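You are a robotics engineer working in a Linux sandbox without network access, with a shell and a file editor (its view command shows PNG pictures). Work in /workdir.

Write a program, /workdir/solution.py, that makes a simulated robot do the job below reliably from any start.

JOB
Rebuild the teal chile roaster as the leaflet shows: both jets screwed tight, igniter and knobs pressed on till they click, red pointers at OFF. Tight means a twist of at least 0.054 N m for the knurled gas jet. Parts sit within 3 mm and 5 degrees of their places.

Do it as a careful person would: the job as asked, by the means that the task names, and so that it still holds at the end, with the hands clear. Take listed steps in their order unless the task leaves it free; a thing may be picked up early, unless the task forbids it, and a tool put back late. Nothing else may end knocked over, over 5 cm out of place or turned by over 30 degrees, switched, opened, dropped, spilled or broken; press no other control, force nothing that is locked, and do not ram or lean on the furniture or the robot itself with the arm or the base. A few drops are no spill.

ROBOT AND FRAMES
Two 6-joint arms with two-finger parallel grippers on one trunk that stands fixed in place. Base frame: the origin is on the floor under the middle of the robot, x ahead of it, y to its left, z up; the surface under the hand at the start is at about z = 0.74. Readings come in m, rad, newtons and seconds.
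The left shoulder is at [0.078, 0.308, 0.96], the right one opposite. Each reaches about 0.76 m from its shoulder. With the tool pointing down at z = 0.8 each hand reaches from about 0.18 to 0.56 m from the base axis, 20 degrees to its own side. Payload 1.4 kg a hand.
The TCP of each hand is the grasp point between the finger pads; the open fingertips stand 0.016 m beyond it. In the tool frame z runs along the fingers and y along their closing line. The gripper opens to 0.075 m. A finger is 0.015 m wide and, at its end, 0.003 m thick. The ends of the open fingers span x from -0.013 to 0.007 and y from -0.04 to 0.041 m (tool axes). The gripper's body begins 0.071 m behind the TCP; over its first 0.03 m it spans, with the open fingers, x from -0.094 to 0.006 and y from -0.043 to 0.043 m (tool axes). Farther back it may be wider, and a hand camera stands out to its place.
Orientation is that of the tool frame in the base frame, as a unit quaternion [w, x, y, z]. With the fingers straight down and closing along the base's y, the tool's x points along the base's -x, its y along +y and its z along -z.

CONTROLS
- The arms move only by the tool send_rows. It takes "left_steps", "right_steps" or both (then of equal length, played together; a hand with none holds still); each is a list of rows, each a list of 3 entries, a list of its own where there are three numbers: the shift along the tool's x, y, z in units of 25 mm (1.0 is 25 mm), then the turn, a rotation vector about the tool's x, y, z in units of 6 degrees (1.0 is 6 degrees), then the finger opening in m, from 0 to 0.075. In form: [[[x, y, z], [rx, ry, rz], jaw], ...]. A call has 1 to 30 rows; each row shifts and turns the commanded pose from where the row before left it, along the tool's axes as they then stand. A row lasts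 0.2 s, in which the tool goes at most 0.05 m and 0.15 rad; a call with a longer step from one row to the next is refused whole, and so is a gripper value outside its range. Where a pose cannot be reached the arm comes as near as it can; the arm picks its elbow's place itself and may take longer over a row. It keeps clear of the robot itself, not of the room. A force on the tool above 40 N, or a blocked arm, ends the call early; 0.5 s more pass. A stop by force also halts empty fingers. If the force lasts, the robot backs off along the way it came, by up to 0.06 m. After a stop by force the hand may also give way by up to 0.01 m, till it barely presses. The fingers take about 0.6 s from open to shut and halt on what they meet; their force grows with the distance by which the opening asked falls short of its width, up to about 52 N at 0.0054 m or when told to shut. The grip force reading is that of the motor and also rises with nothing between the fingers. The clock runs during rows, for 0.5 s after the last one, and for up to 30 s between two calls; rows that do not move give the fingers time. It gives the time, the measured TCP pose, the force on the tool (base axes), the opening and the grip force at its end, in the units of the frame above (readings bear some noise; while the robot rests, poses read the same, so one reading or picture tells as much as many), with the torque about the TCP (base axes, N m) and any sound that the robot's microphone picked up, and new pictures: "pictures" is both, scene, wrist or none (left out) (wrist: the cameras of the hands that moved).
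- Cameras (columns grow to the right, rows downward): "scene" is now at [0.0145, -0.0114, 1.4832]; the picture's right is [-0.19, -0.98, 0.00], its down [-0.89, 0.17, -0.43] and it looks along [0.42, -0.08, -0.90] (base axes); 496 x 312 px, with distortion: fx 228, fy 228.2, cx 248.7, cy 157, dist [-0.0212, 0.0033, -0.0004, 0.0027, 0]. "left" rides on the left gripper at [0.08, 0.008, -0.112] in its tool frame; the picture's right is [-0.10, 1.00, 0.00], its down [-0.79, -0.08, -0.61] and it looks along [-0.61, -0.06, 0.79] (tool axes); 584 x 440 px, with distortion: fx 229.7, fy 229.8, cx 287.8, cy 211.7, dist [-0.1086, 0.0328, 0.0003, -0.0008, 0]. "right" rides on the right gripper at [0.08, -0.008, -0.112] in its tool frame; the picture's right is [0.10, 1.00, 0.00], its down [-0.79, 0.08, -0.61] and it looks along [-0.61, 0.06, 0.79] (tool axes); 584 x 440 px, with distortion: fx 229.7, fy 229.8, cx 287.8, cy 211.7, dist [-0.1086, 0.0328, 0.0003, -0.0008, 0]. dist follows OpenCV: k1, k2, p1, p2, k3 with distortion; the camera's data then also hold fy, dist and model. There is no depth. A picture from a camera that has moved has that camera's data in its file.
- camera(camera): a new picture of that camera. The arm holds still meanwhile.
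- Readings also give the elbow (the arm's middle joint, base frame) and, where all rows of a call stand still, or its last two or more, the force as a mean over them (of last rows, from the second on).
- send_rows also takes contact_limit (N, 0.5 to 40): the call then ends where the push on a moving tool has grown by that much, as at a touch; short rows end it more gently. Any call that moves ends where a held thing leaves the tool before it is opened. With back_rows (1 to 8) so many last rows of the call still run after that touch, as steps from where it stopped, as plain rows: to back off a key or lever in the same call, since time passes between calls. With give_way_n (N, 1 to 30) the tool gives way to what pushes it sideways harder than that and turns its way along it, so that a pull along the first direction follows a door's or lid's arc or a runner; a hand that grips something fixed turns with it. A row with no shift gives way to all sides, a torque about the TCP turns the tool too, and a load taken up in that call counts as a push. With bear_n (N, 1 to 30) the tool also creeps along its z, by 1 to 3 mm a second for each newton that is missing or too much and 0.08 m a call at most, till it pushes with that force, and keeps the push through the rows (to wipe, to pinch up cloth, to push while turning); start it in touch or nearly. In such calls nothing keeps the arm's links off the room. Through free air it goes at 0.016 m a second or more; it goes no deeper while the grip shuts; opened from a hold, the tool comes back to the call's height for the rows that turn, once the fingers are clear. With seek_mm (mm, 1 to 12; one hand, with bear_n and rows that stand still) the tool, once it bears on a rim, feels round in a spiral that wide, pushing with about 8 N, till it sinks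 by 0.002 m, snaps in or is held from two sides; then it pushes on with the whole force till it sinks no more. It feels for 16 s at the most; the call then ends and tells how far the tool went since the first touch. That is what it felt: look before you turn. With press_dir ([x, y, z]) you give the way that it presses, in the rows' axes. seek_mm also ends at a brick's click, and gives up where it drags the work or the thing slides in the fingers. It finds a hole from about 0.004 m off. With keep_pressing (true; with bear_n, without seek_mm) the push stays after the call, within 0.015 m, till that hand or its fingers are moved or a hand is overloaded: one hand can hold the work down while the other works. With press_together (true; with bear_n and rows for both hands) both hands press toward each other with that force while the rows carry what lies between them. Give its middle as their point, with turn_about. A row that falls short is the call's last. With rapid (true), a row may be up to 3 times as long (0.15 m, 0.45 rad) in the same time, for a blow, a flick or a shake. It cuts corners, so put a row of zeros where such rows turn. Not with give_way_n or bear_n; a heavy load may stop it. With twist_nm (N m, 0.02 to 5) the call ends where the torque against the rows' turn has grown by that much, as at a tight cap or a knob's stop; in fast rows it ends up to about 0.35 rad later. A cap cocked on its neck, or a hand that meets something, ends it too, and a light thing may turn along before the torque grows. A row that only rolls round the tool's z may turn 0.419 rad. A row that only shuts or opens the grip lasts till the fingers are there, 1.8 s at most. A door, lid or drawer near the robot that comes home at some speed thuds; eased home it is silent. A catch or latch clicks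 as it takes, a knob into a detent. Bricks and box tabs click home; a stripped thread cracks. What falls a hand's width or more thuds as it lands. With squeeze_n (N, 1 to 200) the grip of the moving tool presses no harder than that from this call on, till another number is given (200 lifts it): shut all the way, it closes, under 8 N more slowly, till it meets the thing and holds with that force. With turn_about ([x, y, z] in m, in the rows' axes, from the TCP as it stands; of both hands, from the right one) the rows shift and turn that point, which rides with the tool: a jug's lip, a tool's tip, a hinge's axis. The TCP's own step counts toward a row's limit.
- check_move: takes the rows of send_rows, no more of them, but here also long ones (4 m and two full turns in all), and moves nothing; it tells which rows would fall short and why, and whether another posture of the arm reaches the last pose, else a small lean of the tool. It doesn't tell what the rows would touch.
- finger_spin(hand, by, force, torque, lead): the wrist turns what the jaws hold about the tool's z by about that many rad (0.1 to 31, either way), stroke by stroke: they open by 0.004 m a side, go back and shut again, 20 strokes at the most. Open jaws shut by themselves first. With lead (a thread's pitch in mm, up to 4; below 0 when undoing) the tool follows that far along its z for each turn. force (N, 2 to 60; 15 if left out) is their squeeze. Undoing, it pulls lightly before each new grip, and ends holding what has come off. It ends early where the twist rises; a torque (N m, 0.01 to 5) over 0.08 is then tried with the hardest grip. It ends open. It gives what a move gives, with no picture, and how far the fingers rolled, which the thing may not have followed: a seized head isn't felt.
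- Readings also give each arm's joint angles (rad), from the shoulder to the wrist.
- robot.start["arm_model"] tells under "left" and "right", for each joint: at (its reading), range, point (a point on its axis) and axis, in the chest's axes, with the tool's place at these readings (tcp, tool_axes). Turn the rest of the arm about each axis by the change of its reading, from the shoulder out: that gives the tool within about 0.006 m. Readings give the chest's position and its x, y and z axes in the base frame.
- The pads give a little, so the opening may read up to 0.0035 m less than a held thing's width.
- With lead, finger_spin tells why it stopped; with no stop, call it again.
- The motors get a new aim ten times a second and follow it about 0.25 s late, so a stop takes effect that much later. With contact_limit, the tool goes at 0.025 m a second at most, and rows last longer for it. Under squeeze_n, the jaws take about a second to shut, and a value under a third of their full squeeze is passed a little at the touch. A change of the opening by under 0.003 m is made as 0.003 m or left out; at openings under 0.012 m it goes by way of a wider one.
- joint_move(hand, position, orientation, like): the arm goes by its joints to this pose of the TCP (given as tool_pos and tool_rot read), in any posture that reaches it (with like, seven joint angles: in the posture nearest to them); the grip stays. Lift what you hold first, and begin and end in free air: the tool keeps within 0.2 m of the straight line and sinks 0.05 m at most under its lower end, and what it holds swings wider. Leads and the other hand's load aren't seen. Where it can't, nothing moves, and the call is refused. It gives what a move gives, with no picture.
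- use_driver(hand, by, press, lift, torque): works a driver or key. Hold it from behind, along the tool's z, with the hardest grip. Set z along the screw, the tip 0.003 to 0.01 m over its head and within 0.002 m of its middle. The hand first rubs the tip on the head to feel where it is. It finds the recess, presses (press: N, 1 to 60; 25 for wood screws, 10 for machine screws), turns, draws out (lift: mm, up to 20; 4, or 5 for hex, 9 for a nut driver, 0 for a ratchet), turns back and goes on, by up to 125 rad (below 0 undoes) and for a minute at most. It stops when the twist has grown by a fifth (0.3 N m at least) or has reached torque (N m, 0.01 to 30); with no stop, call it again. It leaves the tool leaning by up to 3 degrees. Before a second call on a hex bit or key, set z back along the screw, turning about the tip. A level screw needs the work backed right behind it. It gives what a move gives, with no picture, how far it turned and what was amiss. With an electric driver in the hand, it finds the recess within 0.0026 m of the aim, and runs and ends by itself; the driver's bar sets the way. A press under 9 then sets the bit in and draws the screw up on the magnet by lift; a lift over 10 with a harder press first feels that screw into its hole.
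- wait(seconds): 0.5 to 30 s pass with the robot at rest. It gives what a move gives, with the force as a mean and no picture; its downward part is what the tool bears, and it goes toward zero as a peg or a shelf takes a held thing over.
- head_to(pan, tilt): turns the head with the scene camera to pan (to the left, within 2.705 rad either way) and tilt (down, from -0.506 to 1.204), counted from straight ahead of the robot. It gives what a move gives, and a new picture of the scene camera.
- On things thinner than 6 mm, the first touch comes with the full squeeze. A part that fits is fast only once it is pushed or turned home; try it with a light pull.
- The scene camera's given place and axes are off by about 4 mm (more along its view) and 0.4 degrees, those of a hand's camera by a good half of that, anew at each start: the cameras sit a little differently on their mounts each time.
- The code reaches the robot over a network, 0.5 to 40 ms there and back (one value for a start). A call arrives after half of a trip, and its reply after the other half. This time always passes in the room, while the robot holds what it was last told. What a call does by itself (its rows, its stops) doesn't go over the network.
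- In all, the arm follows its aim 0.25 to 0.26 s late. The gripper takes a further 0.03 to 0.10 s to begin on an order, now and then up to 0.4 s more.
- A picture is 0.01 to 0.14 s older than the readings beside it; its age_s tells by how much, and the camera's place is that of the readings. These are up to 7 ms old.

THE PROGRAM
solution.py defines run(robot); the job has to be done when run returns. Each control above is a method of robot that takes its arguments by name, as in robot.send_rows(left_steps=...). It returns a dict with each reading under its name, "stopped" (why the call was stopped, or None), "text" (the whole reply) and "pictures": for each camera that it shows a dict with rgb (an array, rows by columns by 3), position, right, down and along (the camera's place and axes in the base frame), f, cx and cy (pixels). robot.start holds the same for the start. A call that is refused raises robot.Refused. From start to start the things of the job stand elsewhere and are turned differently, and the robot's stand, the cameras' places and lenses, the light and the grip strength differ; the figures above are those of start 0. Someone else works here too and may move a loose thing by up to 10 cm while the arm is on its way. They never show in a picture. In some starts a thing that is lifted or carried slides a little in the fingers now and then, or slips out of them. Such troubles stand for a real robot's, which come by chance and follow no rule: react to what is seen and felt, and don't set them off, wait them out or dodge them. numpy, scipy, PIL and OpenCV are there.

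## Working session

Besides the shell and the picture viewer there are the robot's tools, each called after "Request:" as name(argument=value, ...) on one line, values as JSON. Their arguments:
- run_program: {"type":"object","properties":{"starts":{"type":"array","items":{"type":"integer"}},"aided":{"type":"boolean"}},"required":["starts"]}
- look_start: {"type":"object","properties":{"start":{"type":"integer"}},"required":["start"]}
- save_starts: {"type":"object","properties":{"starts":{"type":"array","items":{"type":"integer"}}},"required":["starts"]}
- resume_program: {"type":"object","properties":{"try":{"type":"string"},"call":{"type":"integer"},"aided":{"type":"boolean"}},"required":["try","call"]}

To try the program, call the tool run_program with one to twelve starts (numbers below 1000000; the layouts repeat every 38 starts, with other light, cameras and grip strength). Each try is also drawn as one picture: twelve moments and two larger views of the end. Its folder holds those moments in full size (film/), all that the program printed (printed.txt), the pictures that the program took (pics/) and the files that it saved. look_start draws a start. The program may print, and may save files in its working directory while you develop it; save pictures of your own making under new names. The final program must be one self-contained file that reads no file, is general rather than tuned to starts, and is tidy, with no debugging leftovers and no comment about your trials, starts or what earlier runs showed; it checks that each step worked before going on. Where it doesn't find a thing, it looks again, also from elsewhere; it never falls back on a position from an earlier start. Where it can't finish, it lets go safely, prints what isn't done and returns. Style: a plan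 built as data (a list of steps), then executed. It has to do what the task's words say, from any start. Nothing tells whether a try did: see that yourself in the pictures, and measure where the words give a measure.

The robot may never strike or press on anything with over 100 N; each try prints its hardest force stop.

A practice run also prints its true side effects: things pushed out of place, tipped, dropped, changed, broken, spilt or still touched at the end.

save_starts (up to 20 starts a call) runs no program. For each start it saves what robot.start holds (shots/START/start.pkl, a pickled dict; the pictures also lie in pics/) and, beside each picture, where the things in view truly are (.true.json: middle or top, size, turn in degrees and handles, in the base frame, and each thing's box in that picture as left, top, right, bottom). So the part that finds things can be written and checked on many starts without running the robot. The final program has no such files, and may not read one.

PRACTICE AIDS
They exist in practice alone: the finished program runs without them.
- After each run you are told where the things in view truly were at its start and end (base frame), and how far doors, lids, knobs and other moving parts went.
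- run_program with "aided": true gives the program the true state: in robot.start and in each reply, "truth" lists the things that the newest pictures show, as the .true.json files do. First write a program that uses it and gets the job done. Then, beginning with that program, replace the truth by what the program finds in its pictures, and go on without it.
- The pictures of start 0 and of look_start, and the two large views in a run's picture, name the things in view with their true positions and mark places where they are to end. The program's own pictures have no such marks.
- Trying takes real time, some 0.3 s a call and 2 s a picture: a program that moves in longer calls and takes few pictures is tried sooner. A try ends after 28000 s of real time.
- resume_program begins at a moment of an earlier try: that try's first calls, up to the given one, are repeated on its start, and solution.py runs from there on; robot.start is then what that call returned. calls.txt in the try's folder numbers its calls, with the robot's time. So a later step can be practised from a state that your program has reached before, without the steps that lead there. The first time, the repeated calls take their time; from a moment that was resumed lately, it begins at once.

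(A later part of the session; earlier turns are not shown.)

View /workdir/v/a.png

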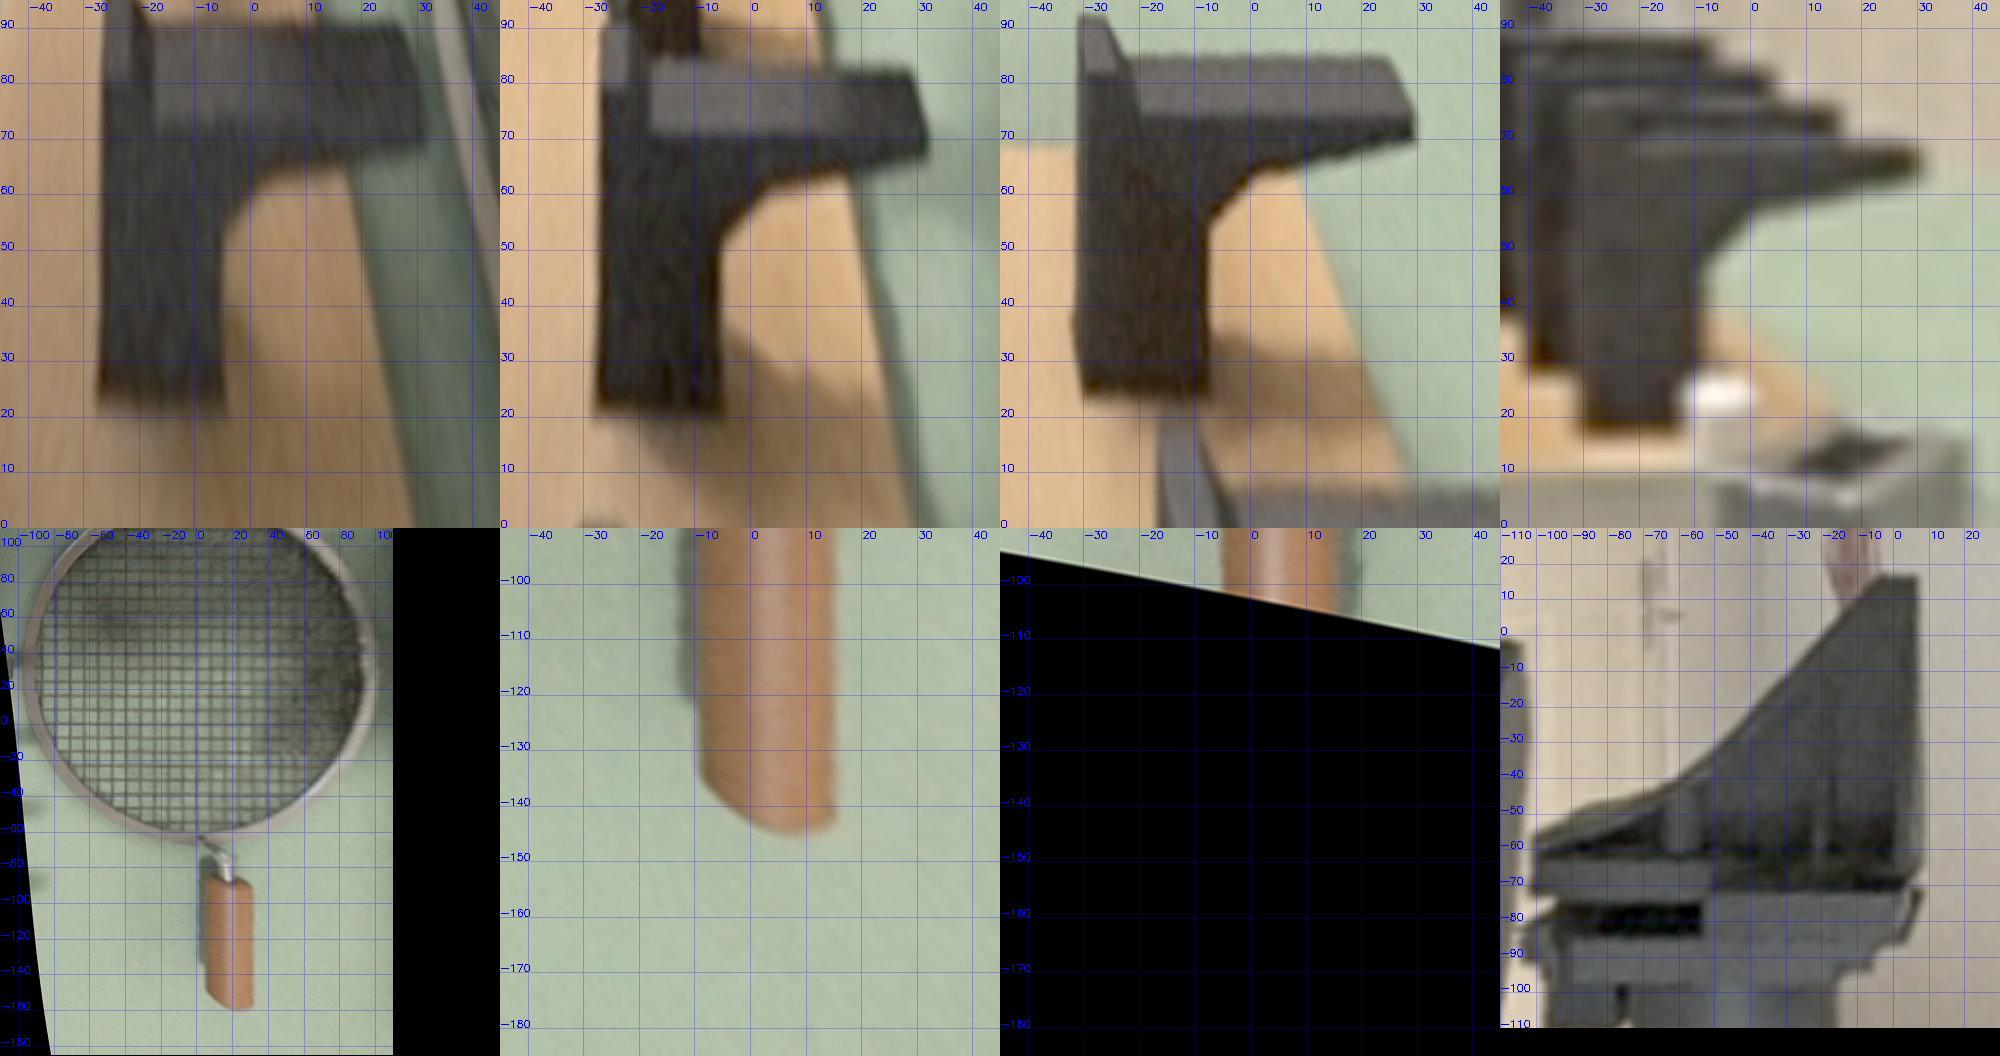

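```bash
cd /workdir; ls; ls src tools runs; wc -l src/*.py tools/*.py; cat src/00* src/05* src/10* src/20* src/30*
```

```text
pics
runs
shots
solution.py
src
start0
tools
v
runs:
002_start1
004_start2
005_start2
006_start31
007_start2
008_start2
009_start1
009_start11
009_start25
009_start32
009_start4
009_start9
010_start2
011_start2
012_start2
013_start2
014_start2

src:
05_dev.py
10_geometry.py
20_arm.py
30_solids.py
40_vision.py
50_roaster.py
55_hand.py
60_calibration.py
70_arm.py
80_bench.py

tools:
__pycache__
build.py
core.py
dev.py
dv.py
eng.py
err1.py
err2.py
fing.py
geo1.pkl
geo1.py
geo2.pkl
geo2.py
mont.py
vis.py
     4 src/05_dev.py
    75 src/10_geometry.py
    50 src/20_arm.py
   106 src/30_solids.py
   152 src/40_vision.py
    79 src/50_roaster.py
    41 src/55_hand.py
    82 src/60_calibration.py
   128 src/70_arm.py
   169 src/80_bench.py
     5 tools/build.py
   886 tools/core.py
   106 tools/dev.py
    89 tools/dv.py
   112 tools/eng.py
    17 tools/err1.py
    22 tools/err2.py
    39 tools/fing.py
    17 tools/geo1.py
    47 tools/geo2.py
    15 tools/mont.py
    35 tools/vis.py
  2276 total
def note(*a):
    pass


import itertools
from dataclasses import dataclass

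import cv2
import numpy as np
from scipy.spatial import ConvexHull
from scipy.spatial.transform import Rotation


class Trouble(Exception):
    """A step did not work out."""


# ---------------------------------------------------------------- geometry
# Lengths are in mm, poses are 4 x 4 matrices, and a twist is a shift and a
# rotation vector in base axes, taken about the pose's own origin.

def frame(p=(0, 0, 0), w=(0, 0, 0)):
    T = np.eye(4)
    T[:3, :3] = cv2.Rodrigues(np.array(w, float))[0]
    T[:3, 3] = p
    return T


def at(x, y, z, yaw=0.0):
    return frame((x, y, z), (0, 0, np.radians(yaw)))


def inv(T):
    return np.linalg.inv(T)


def carry(T, points):
    return np.asarray(points, float) @ T[:3, :3].T + T[:3, 3]


def twist(A, B):
    """The twist that takes pose B to pose A."""
    turn = Rotation.from_matrix(A[:3, :3] @ B[:3, :3].T).as_rotvec()
    return np.r_[A[:3, 3] - B[:3, 3], turn]


def nudge(T, d):
    out = frame(T[:3, 3] + d[:3], d[3:])
    out[:3, :3] = out[:3, :3] @ T[:3, :3]
    return out


def raised(T, height):
    return at(0, 0, height) @ T


def yaw_of(T):
    return np.degrees(np.arctan2(T[1, 0] - T[0, 1], T[0, 0] + T[1, 1]))


def tilt_of(T):
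    return np.degrees(np.arccos(np.clip(abs(T[2, 2]), 0, 1)))


def wrap(angle, period=360.0):
    return (angle + period / 2) % period - period / 2


def norm(v):
    return np.linalg.norm(v, axis=-1)


def hand_pose(p, yaw=0.0, lean=0.0, side=0.0):
    """Fingers down at p, turned by yaw, their tips leaning ahead and to the left."""
    down = np.diag([-1.0, 1, -1, 1])
    return (at(*p, yaw) @ frame(w=(np.radians(side), 0, 0))
            @ frame(w=(0, -np.radians(lean), 0)) @ down)


# -------------------------------------------------------------- kinematics

SHOULDER = {"left": np.array([60.0, 300, 960]), "right": np.array([60.0, -300, 960])}
LINKS = (0.0, 20.0, 264.0, 252.2, 73.9, 0.0)    # along x, before each joint
AXES = np.eye(3)[[2, 1, 1, 1, 2, 0]]
FLANGE = frame((166.4, 0, -44), (0, np.pi / 2, 0))
LOW = np.array([-2.0, -3.0, 0.2, -1.29, -1.5, -2.05])
HIGH = np.array([2.0, 0.45, 2.7, 1.77, 1.5, 2.05])
STIFFNESS = np.array([80e3, 80e3, 80e3, 10e3, 10e3, 10e3])    # N mm / rad


def forward(side, q):
    """Tool pose and Jacobian at the joint angles q."""
    T = frame(SHOULDER[side])
    points, axes = [], []
    for link, axis, angle in zip(LINKS, AXES, q):
        T = T @ frame((link, 0, 0), axis * angle)
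        points.append(T[:3, 3])
        axes.append(T[:3, :3] @ axis)
    T = T @ FLANGE
    return T, np.vstack([np.cross(axes, T[:3, 3] - points).T, np.transpose(axes)])


def inverse(side, T):
    """Joint angles for one pose or many, and their margin to the limits.

    A pose out of reach gets a negative margin and the angles of the pose
    drawn in toward the shoulder at the same height."""
    x, z = T[..., :3, 0], T[..., :3, 2]
    w = T[..., :3, 3] - FLANGE[0, 3] * z + FLANGE[2, 3] * x - SHOULDER[side]
    swing = np.arctan2(w[..., 1], w[..., 0])
    out = np.stack([np.cos(swing), np.sin(swing), 0 * swing], -1)
    down = np.arctan2(-z[..., 2], (z * out).sum(-1))
    aside = np.arcsin(np.clip(np.cross(out, z)[..., 2], -1, 1))
    k = np.sin(down)[..., None] * out + np.cos(down)[..., None] * [0, 0, 1]
    roll = np.arctan2((x * np.cross(k, z)).sum(-1), -(x * k).sum(-1))
    a, b = LINKS[2:4]
    r = norm(w[..., :2]) - LINKS[1] - LINKS[4] * np.cos(down)
    h = w[..., 2] + LINKS[4] * np.sin(down)
    r_max = np.sqrt(np.maximum(a * a + b * b + 2 * a * b * np.cos(LOW[2]) - h * h, 1))
    spare = (r_max - r) / 100
    r = np.minimum(r, r_max)
    bend = np.arccos(np.clip((r * r + h * h - a * a - b * b) / (2 * a * b), -1, 1))
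    lift = -np.arctan2(h, r) - np.arctan2(b * np.sin(bend), a + b * np.cos(bend))
    q = np.stack([swing, lift, bend, down - lift - bend, aside, roll], -1)
    margins = np.minimum(q - LOW, HIGH - q)
    margins[..., 2] = np.minimum(spare, HIGH[2] - bend)
    return q, margins.min(-1)


# ------------------------------------------------------------------ solids
# A thing's shape is a list of tubes and convex hulls. Each gives its edges as
# rows of (point, tangent) and the distance at which rays enter it.

def segment(a, b, step):
    a, b = np.array(a, float), np.array(b, float)
    count = max(1, round(norm(b - a) / step))
    share = (np.arange(count)[:, None] + 0.5) / count
    return np.hstack([a + share * (b - a), np.tile((b - a) / norm(b - a), (count, 1))])


def circle(centre, radius, step):
    count = max(8, round(2 * np.pi * radius / step))
    a = (np.arange(count) + 0.5) * 2 * np.pi / count
    c, s, zero = np.cos(a), np.sin(a), 0 * a
    return np.hstack([centre + radius * np.c_[c, s, zero], np.c_[-s, c, zero]])


def outline(corners, step):
    return np.vstack([segment(a, b, step) for a, b in zip(corners, np.roll(corners, -1, 0))])


def carry_edges(T, edges):
    return np.hstack([carry(T, edges[:, :3]), edges[:, 3:6] @ T[:3, :3].T, edges[:, 6:]])


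class Tube:
    def __init__(self, colour, outer, z0, z1, inner=0.0, pose=np.eye(4)):
        self.colour, self.outer, self.inner = colour, outer, inner
        self.z0, self.z1, self.pose, self.back = z0, z1, pose, inv(pose)

    def rims(self, step):
        return [circle((0, 0, z), r, step) for r in (self.outer, self.inner) if r
                for z in (self.z0, self.z1)]

    def points(self, step):
        return carry(self.pose, np.vstack(self.rims(step))[:, :3])

    def edges(self, eye, step):
        eye = carry(self.back, eye)
        edges = self.rims(step)
        if norm(eye[:2]) > self.outer:
            half = np.arccos(self.outer / norm(eye[:2]))
            for a in np.arctan2(eye[1], eye[0]) + np.array([half, -half]):
                x, y = self.outer * np.cos(a), self.outer * np.sin(a)
                edges.append(segment((x, y, self.z0), (x, y, self.z1), step))
        return carry_edges(self.pose, np.vstack(edges))

    def entry(self, eye, rays):
        o, d = carry(self.back, eye), rays @ self.back[:3, :3].T + 1e-9
        a, b = (d[:, :2] ** 2).sum(1), d[:, :2] @ o[:2]

        def within(radius):
            half = np.sqrt(np.maximum(b * b - a * (o[:2] @ o[:2] - radius ** 2), 0))
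            return (-b - half) / a, (-b + half) / a

        t0, t1 = (self.z0 - o[2]) / d[:, 2], (self.z1 - o[2]) / d[:, 2]
        enter, leave = within(self.outer)
        enter = np.maximum(enter, np.minimum(t0, t1))
        leave = np.minimum(leave, np.maximum(t0, t1))
        bore_in, bore_out = within(self.inner)
        enter = np.where((enter > bore_in) & (enter < bore_out), bore_out, enter)
        return np.where((enter < leave) & (enter > 0), enter, np.inf)


class Hull:
    def __init__(self, colour, corners):
        self.colour = colour
        hull = ConvexHull(corners)
        self.planes = np.unique(hull.equations.round(6), axis=0)
        self.creases = [hull.points[np.delete(face, k)]
                        for i, face in enumerate(hull.simplices)
                        for k, j in enumerate(hull.neighbors[i])
                        if i < j and hull.equations[i, :3] @ hull.equations[j, :3] < 0.999]
        self.corners = hull.points[hull.vertices]

    def points(self, step):
        return np.vstack([self.corners, self.edges(None, step)[:, :3]])

    def edges(self, eye, step):
        return np.vstack([segment(a, b, step) for a, b in self.creases])

    def entry(self, eye, rays):
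        rate = rays @ self.planes[:, :3].T + 1e-12
        t = -(self.planes[:, :3] @ eye + self.planes[:, 3]) / rate
        enter = np.where(rate < 0, t, -np.inf).max(1)
        leave = np.where(rate > 0, t, np.inf).min(1)
        return np.where((enter < leave) & (enter > 0), enter, np.inf)


def box(colour, xs, ys, zs, pose=np.eye(4)):
    return Hull(colour, carry(pose, list(itertools.product(xs, ys, zs))))


def cast(bodies, eye, rays):
    """Distance and colour of what each ray meets first among (shape, pose) pairs."""
    depth, colour = np.full(len(rays), np.inf), np.full(len(rays), -1)
    for shape, pose in bodies:
        origin, local = carry(inv(pose), eye), rays @ pose[:3, :3]
        for solid in shape:
            t = solid.entry(origin, local)
            colour[t < depth] = solid.colour
            depth = np.minimum(depth, t)
    return depth, colour

cat: 'src/00*': No such file or directory
```

```bash
cd /workdir; cat src/40* src/50* src/55*
```

```text
# ------------------------------------------------------------------ vision

TEAL, BRASS, RED, BLACK, WHITE, METAL, WOOD, FINGER = range(8)    # colours of solids
LIGHT, TEALNESS, YELLOWNESS, REDNESS = range(4)                   # bands of a picture


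def ramp(x, low, high):
    return np.clip((x - low) / (high - low), 0, 1)


def camera_pose(picture):
    T = frame(1000 * np.array(picture["position"]))
    axes = np.transpose([picture["right"], picture["down"], picture["along"]])
    T[:3, :3] = Rotation.from_matrix(axes).as_matrix()
    return T


class Shot:
    """A picture, its camera's pose, and the known bodies that may hide things in it."""

    def __init__(self, picture, pose, bodies=()):
        self.rgb, self.pose, self.bodies = picture["rgb"], pose, list(bodies)
        self.focal = np.array([picture["f"], picture.get("fy", picture["f"])])
        self.centre = np.array([picture["cx"], picture["cy"]])
        self.dist = np.array(picture.get("dist", np.zeros(5)), float)
        r, g, b = cv2.split(cv2.GaussianBlur(self.rgb.astype(np.float32), (0, 0), 0.7))
        s = (r + g + b) / 3 + 12
        self.bands = np.dstack([np.log(s), (g + b - 2 * r) / (2 * s),
                                (r + 0.5 * g - 1.5 * b) / (1.5 * s), (r - g) / s])
        self.likeness = colour_likeness(self.bands)

    @property
    def eye(self):
        return self.pose[:3, 3]

    def project(self, points):
        Y = (np.asarray(points, float) - self.eye) @ self.pose[:3, :3]
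        depth = np.maximum(Y[..., 2], 0.3 * norm(Y))
        x, y = Y[..., 0] / depth, Y[..., 1] / depth
        r2 = x * x + y * y
        k1, k2, p1, p2, k3 = self.dist
        gain = 1 + r2 * (k1 + r2 * (k2 + r2 * k3))
        u = x * gain + 2 * p1 * x * y + p2 * (r2 + 2 * x * x)
        v = y * gain + 2 * p2 * x * y + p1 * (r2 + 2 * y * y)
        return np.stack([u, v], -1) * self.focal + self.centre

    def rays(self, pixels):
        flat = ((np.asarray(pixels, float) - self.centre) / self.focal).reshape(-1, 1, 2)
        flat = cv2.undistortPoints(flat, np.eye(3), self.dist)[:, 0]
        rays = np.c_[flat, np.ones(len(flat))] @ self.pose[:3, :3].T
        return rays / norm(rays)[:, None]

    def inside(self, pixels, border=3):
        size = np.array(self.rgb.shape[1::-1])
        return ((pixels >= border) & (pixels < size - border)).all(-1)

    def sample(self, image, pixels):
        """Values of an image at a two-dimensional array of pixel positions."""
        return cv2.remap(image, pixels.astype(np.float32), None, cv2.INTER_LINEAR,
                         borderMode=cv2.BORDER_REPLICATE)

    def sees(self, points, bodies=(), slack=1.0):
        """Which points lie in the picture with nothing known in front of them."""
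        rays = points - self.eye
        depth, _ = cast([*self.bodies, *bodies], self.eye, rays / norm(rays)[:, None])
        return self.inside(self.project(points)) & (depth > norm(rays) - slack)


def colour_likeness(bands):
    """For each colour, how much each pixel looks like it, from 0 to 1."""
    light, teal, yellow, red = cv2.split(bands)
    return {TEAL: ramp(teal, 0.35, 0.55)}


def edge_normals(shot, edges):
    """Pixel positions of edge points, and unit vectors toward the edges' left."""
    pixels = shot.project(edges[:, :3])
    along = shot.project(edges[:, :3] + 0.1 * edges[:, 3:6]) - pixels
    along /= norm(along)[:, None] + 1e-12
    return pixels, np.c_[along[:, 1], -along[:, 0]]


def edge_profiles(shot, image, pixels, normals, reach):
    """The image across each edge point, in half pixels, smoothed along the edge."""
    steps = np.arange(-reach - 2, reach + 2.01, 0.5)
    across = pixels[:, None] + steps[:, None] * normals[:, None]
    along = 0.8 * np.c_[-normals[:, 1], normals[:, 0]][:, None]
    return sum(shot.sample(image, across + k * along) for k in (-1, 0, 1)) / 3


def best_peaks(response, reach):
    """Offset in pixels and weight of the best peak near the middle of each row."""
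    steps = 0.5 * (np.arange(response.shape[1]) - (response.shape[1] - 1) / 2)
    middle = response[:, 1:-1]
    peaks = (middle >= response[:, :-2]) & (middle > response[:, 2:])
    merit = np.where(peaks, middle * np.exp(-(steps[1:-1] / reach) ** 2), 0)
    rows, best = np.arange(len(response)), merit.argmax(1) + 1
    before, peak, after = (response[rows, best + k] for k in (-1, 0, 1))
    found = merit.max(1) > 0
    offset = steps[best] + 0.25 * (before - after) / np.minimum(before - 2 * peak + after, -1e-9)
    return np.where(found, offset, 0), np.where(found, ramp(peak, 0, 0.15) ** 2, 0)


@dataclass
class Fit:
    pose: np.ndarray
    score: float           # the share of the model's edges that were found in place
    count: int             # how many of its edge points were in view
    information: np.ndarray


def fit_edges(shot, model, pose, spread, reaches):
    """Move a model until its edges lie on the picture's.

    spread is the covariance of the first guess, and reaches are the distances
    in pixels over which edges are looked for, round by round."""
    guess, prior = pose, inv(spread)
    for reach in reaches:
        points, pixels, normals, offset, weight = model.measure(shot, pose, reach)
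        shifts = np.stack([((shot.project(points + 0.1 * e) - pixels) * normals).sum(1) / 0.1
                           for e in np.eye(3)], 1)
        J = np.hstack([shifts, np.cross(points - pose[:3, 3], shifts)])
        step, pull = np.zeros(6), prior @ twist(pose, guess)
        for k in range(6):
            scale = max(0.6, 0.6 * reach * 0.7 ** k)
            robust = weight / (1 + ((offset - J @ step) / scale) ** 2) ** 2
            information = J.T @ (J * robust[:, None])
            step = np.linalg.solve(information + prior, J.T @ (robust * offset) - pull)
        pose = nudge(pose, step)
    score = weight[abs(offset - J @ step) < 1].sum() / max(1, len(weight))
    return Fit(pose, score, len(weight), information)


def spread(shift, height, tilt, turn):
    """Covariance of a pose from its deviations in mm and degrees."""
    return np.diag(np.r_[shift, shift, height, np.radians([tilt, tilt, turn])] ** 2)


def grid(centre, reach, step):
    xs, ys = (np.arange(-r, r + 1e-6, step) for r in np.broadcast_to(reach, 2))
    return np.array([(centre[0] + x, centre[1] + y, 0) for x in xs for y in ys])


def best_apart(places, scores, apart, count):
    """Indices of the best scores whose places lie apart from each other."""
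    scores, chosen = scores.copy(), []
    while len(chosen) < count and scores.max() > -np.inf:
        chosen.append(scores.argmax())
        scores[norm(places - places[chosen[-1]]) < apart] = -np.inf
    return chosen


# ------------------------------------------------------------- the roaster
# Its frame: origin in the middle of the burner on the top face, x toward the
# back, y to the left of someone who stands at the knobs.

TABLE, ROASTER_TOP = 740.0, 800.0
STUDS = [(0.0, 23.0), (0.0, -23.0)]
SOCKET = (-75.1, 0.0)
STEMS = [(-139.8, 56.0), (-139.8, -56.0)]
SLOT_ANGLES = (45, 135, 225, 315)


class Roaster:
    body = [box(TEAL, (-175, 110), (-125, 125), (-54, -1)),
            box(METAL, (-99, 104), (-118, 118), (-2, -0.7))]
    fittings = ([Tube(METAL, 45, 0, 6.6, 40.2), Tube(METAL, 9.4, 0, 8.7, pose=at(*SOCKET, 0))]
                + [Tube(BRASS, 3, 0, 9, pose=at(*p, 0)) for p in STUDS]
                + [Tube(BRASS, 3, 0, 17, pose=at(*p, 0)) for p in STEMS]
                + [box(METAL, (86, 117), (-7.5, 7.5), (0, 16.3), at(0, 0, 0, a))
                   for a in SLOT_ANGLES])
    shape = body + fittings

    def __init__(self):
        """Rows of point, tangent, band, order (1 a step, 2 a line) and sign."""
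        def oblong(x0, x1, half, z, step):
            return outline(np.array([(x0, -half, z), (x1, -half, z),
                                     (x1, half, z), (x0, half, z)]), step)

        plain, dark, paint = (LIGHT, 1, 0), (LIGHT, 1, -1), (LIGHT, 2, 1)
        marks = [(oblong(-99.2, 104.3, 118.1, -0.7, 6), (TEALNESS, 1, -1)),
                 (circle((0, 0, 6.6), 45.1, 6), plain), (circle((0, 0, 6.6), 40.2, 5), plain),
                 (circle((*SOCKET, 8.7), 2.8, 2), dark), (circle((*SOCKET, 8.7), 9.4, 4), plain)]
        marks += [(carry_edges(at(0, 0, 0, a), oblong(89.6, 113.7, 3.75, 16.3, 3)), dark)
                  for a in SLOT_ANGLES]
        strokes = [(-2.1, 37.6, 7.1, 37.6), (-2.1, 31, 7.1, 31), (-2.1, 26, 7.1, 26),
                   (2.5, 35.8, 2.5, 32.8), (-0.6, -25.5, 5.2, -25.5), (-0.6, -26.5, -0.6, -30.5),
                   (27.9, 0.6, 34.3, 0.6), (34.3, -0.4, 34.3, -3.9),
                   (27.9, -6.4, 34.3, -6.4), (34.3, -7.4, 34.3, -10.9)]
        lettering = np.vstack([segment((a, b, 0), (c, d, 0), 2.5) for a, b, c, d in strokes]
                              + [circle((2.3, -35, 0), 2.9, 3), circle((31.1, 7.1, 0), 3.2, 3)])
        for stem in STEMS:
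            marks += [(circle((*stem, 0.3), 6.9, 3), (YELLOWNESS, 1, 1)),
                      (carry_edges(at(*stem, 0), lettering), paint)]
        self.edges = np.vstack([np.c_[rows, np.tile(kind, (len(rows), 1))] for rows, kind in marks])

    def measure(self, shot, pose, reach):
        edges = carry_edges(pose, self.edges)
        edges = edges[shot.sees(edges[:, :3], [(self.fittings, pose)], slack=3)]
        if len(edges) < 10:
            raise Trouble("the roaster is out of view")
        pixels, normals = edge_normals(shot, edges)
        band, order, sign = edges[:, 6].astype(int), edges[:, 7:8], edges[:, 8:9]
        profile = edge_profiles(shot, shot.bands, pixels, normals, reach)
        profile = profile[np.arange(len(edges)), :, band]
        response = np.where(order == 1, profile[:, 5:-1] - profile[:, 1:-5],
                            profile[:, 3:-3] - (profile[:, 6:] + profile[:, :-6]) / 2)
        response = np.where(sign == 0, abs(response), response * sign)
        return edges[:, :3], pixels, normals, *best_peaks(response, reach)

    def candidates(self, shot, guess, reach, step, turns, count):
        """The poses around a guess at which the teal in the picture fits best."""
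        offsets, poses, scores = grid((0, 0), reach, step), [], []
        for turn in turns:
            pose = guess @ at(0, 0, 0, turn)
            points = carry(pose, grid((-32, 0), (216, 180), 12))
            points = points[shot.sees(points)]
            rays = (points - shot.eye) / norm(points - shot.eye)[:, None]
            depth, colour = cast([(self.body, pose)], shot.eye, rays)
            points[colour >= 0] = (shot.eye + rays * depth[:, None])[colour >= 0]
            pixels = shot.project(points + offsets[:, None])
            teal = shot.sample(shot.likeness[TEAL], pixels) * shot.inside(pixels)
            scores.append(teal @ np.where(colour == TEAL, 1.0, -0.7) / max(1, (colour == TEAL).sum()))
            poses += [frame(offset) @ pose for offset in offsets]
        scores, poses = np.concatenate(scores), np.array(poses)
        return poses[best_apart(poses[:, :3, 3], scores, 2 * step, count)]


ROASTER = Roaster()


# ------------------------------------------------------------- the gripper

FINGER_FACE = [(6, 16), (-3, 15), (-12, 7), (-34, -25), (-75, -66), (7, -66)]    # x, z
FINGER_CORNERS = np.array([(x, y, z) for x, z in FINGER_FACE
                           for y in (0, np.interp(-z, (-16, 12, 66), (2.5, 8.5, 24)))])
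HAND_BODY = [box(FINGER, (-94, 7), (-45, 45), (-101, -66)),
             box(FINGER, (-76, -12), (-32, 32), (-190, -101))]
CAMERA_BODY = box(FINGER, (62, 100), (-26, 26), (-138, -100))


def hand_shape(opening):
    """The gripper in the tool frame, without its camera."""
    return [Hull(FINGER, (FINGER_CORNERS + (0, opening / 2, 0)) * (1, sign, 1))
            for sign in (1, -1)] + HAND_BODY


def pinch(point, yaw, lean=0.0, side=0.0):
    """The hand pose whose fingertips just reach down to a point."""
    point = np.add(point, (0, 0, 4.5 * abs(np.sin(np.radians(lean)))))
    return hand_pose(point, yaw, lean, side) @ at(-1.5, 0, -16)


class Fingers:
    """The outline of both fingers as their own camera sees it."""

    RIM = np.array([(-34, 0, -25), (-25.1, 0, -12), (-17.8, 0, 0), (-11.6, 0, 7), (-7.2, 0, 12),
                    (-2.9, 0, 15), (4.2, 0.9, 16), (6.2, 2.2, 16), (5, 3.7, 14), (5, 4.8, 8),
                    (5, 6.2, 0), (5, 8.6, -12), (5, 12.2, -20), (5, 16.3, -30), (5, 20.6, -40)])

    def __init__(self, opening):
        rims = [(self.RIM + (0, opening / 2, 0)) * (1, sign, 1) for sign in (1, -1)]
        self.edges = np.vstack([segment(a, b, 2.5) for rim in rims for a, b in zip(rim, rim[1:])])

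    def measure(self, shot, pose, reach):
        edges = carry_edges(pose, self.edges)
        pixels, normals = edge_normals(shot, edges)
        profile = edge_profiles(shot, np.exp(shot.bands[..., LIGHT] / 2), pixels, normals, reach)
        response = 2 * abs(profile[:, 5:-1] - profile[:, 1:-5]) / profile.mean(1, keepdims=True)
        return edges[:, :3], pixels, normals, *best_peaks(response, reach)
```

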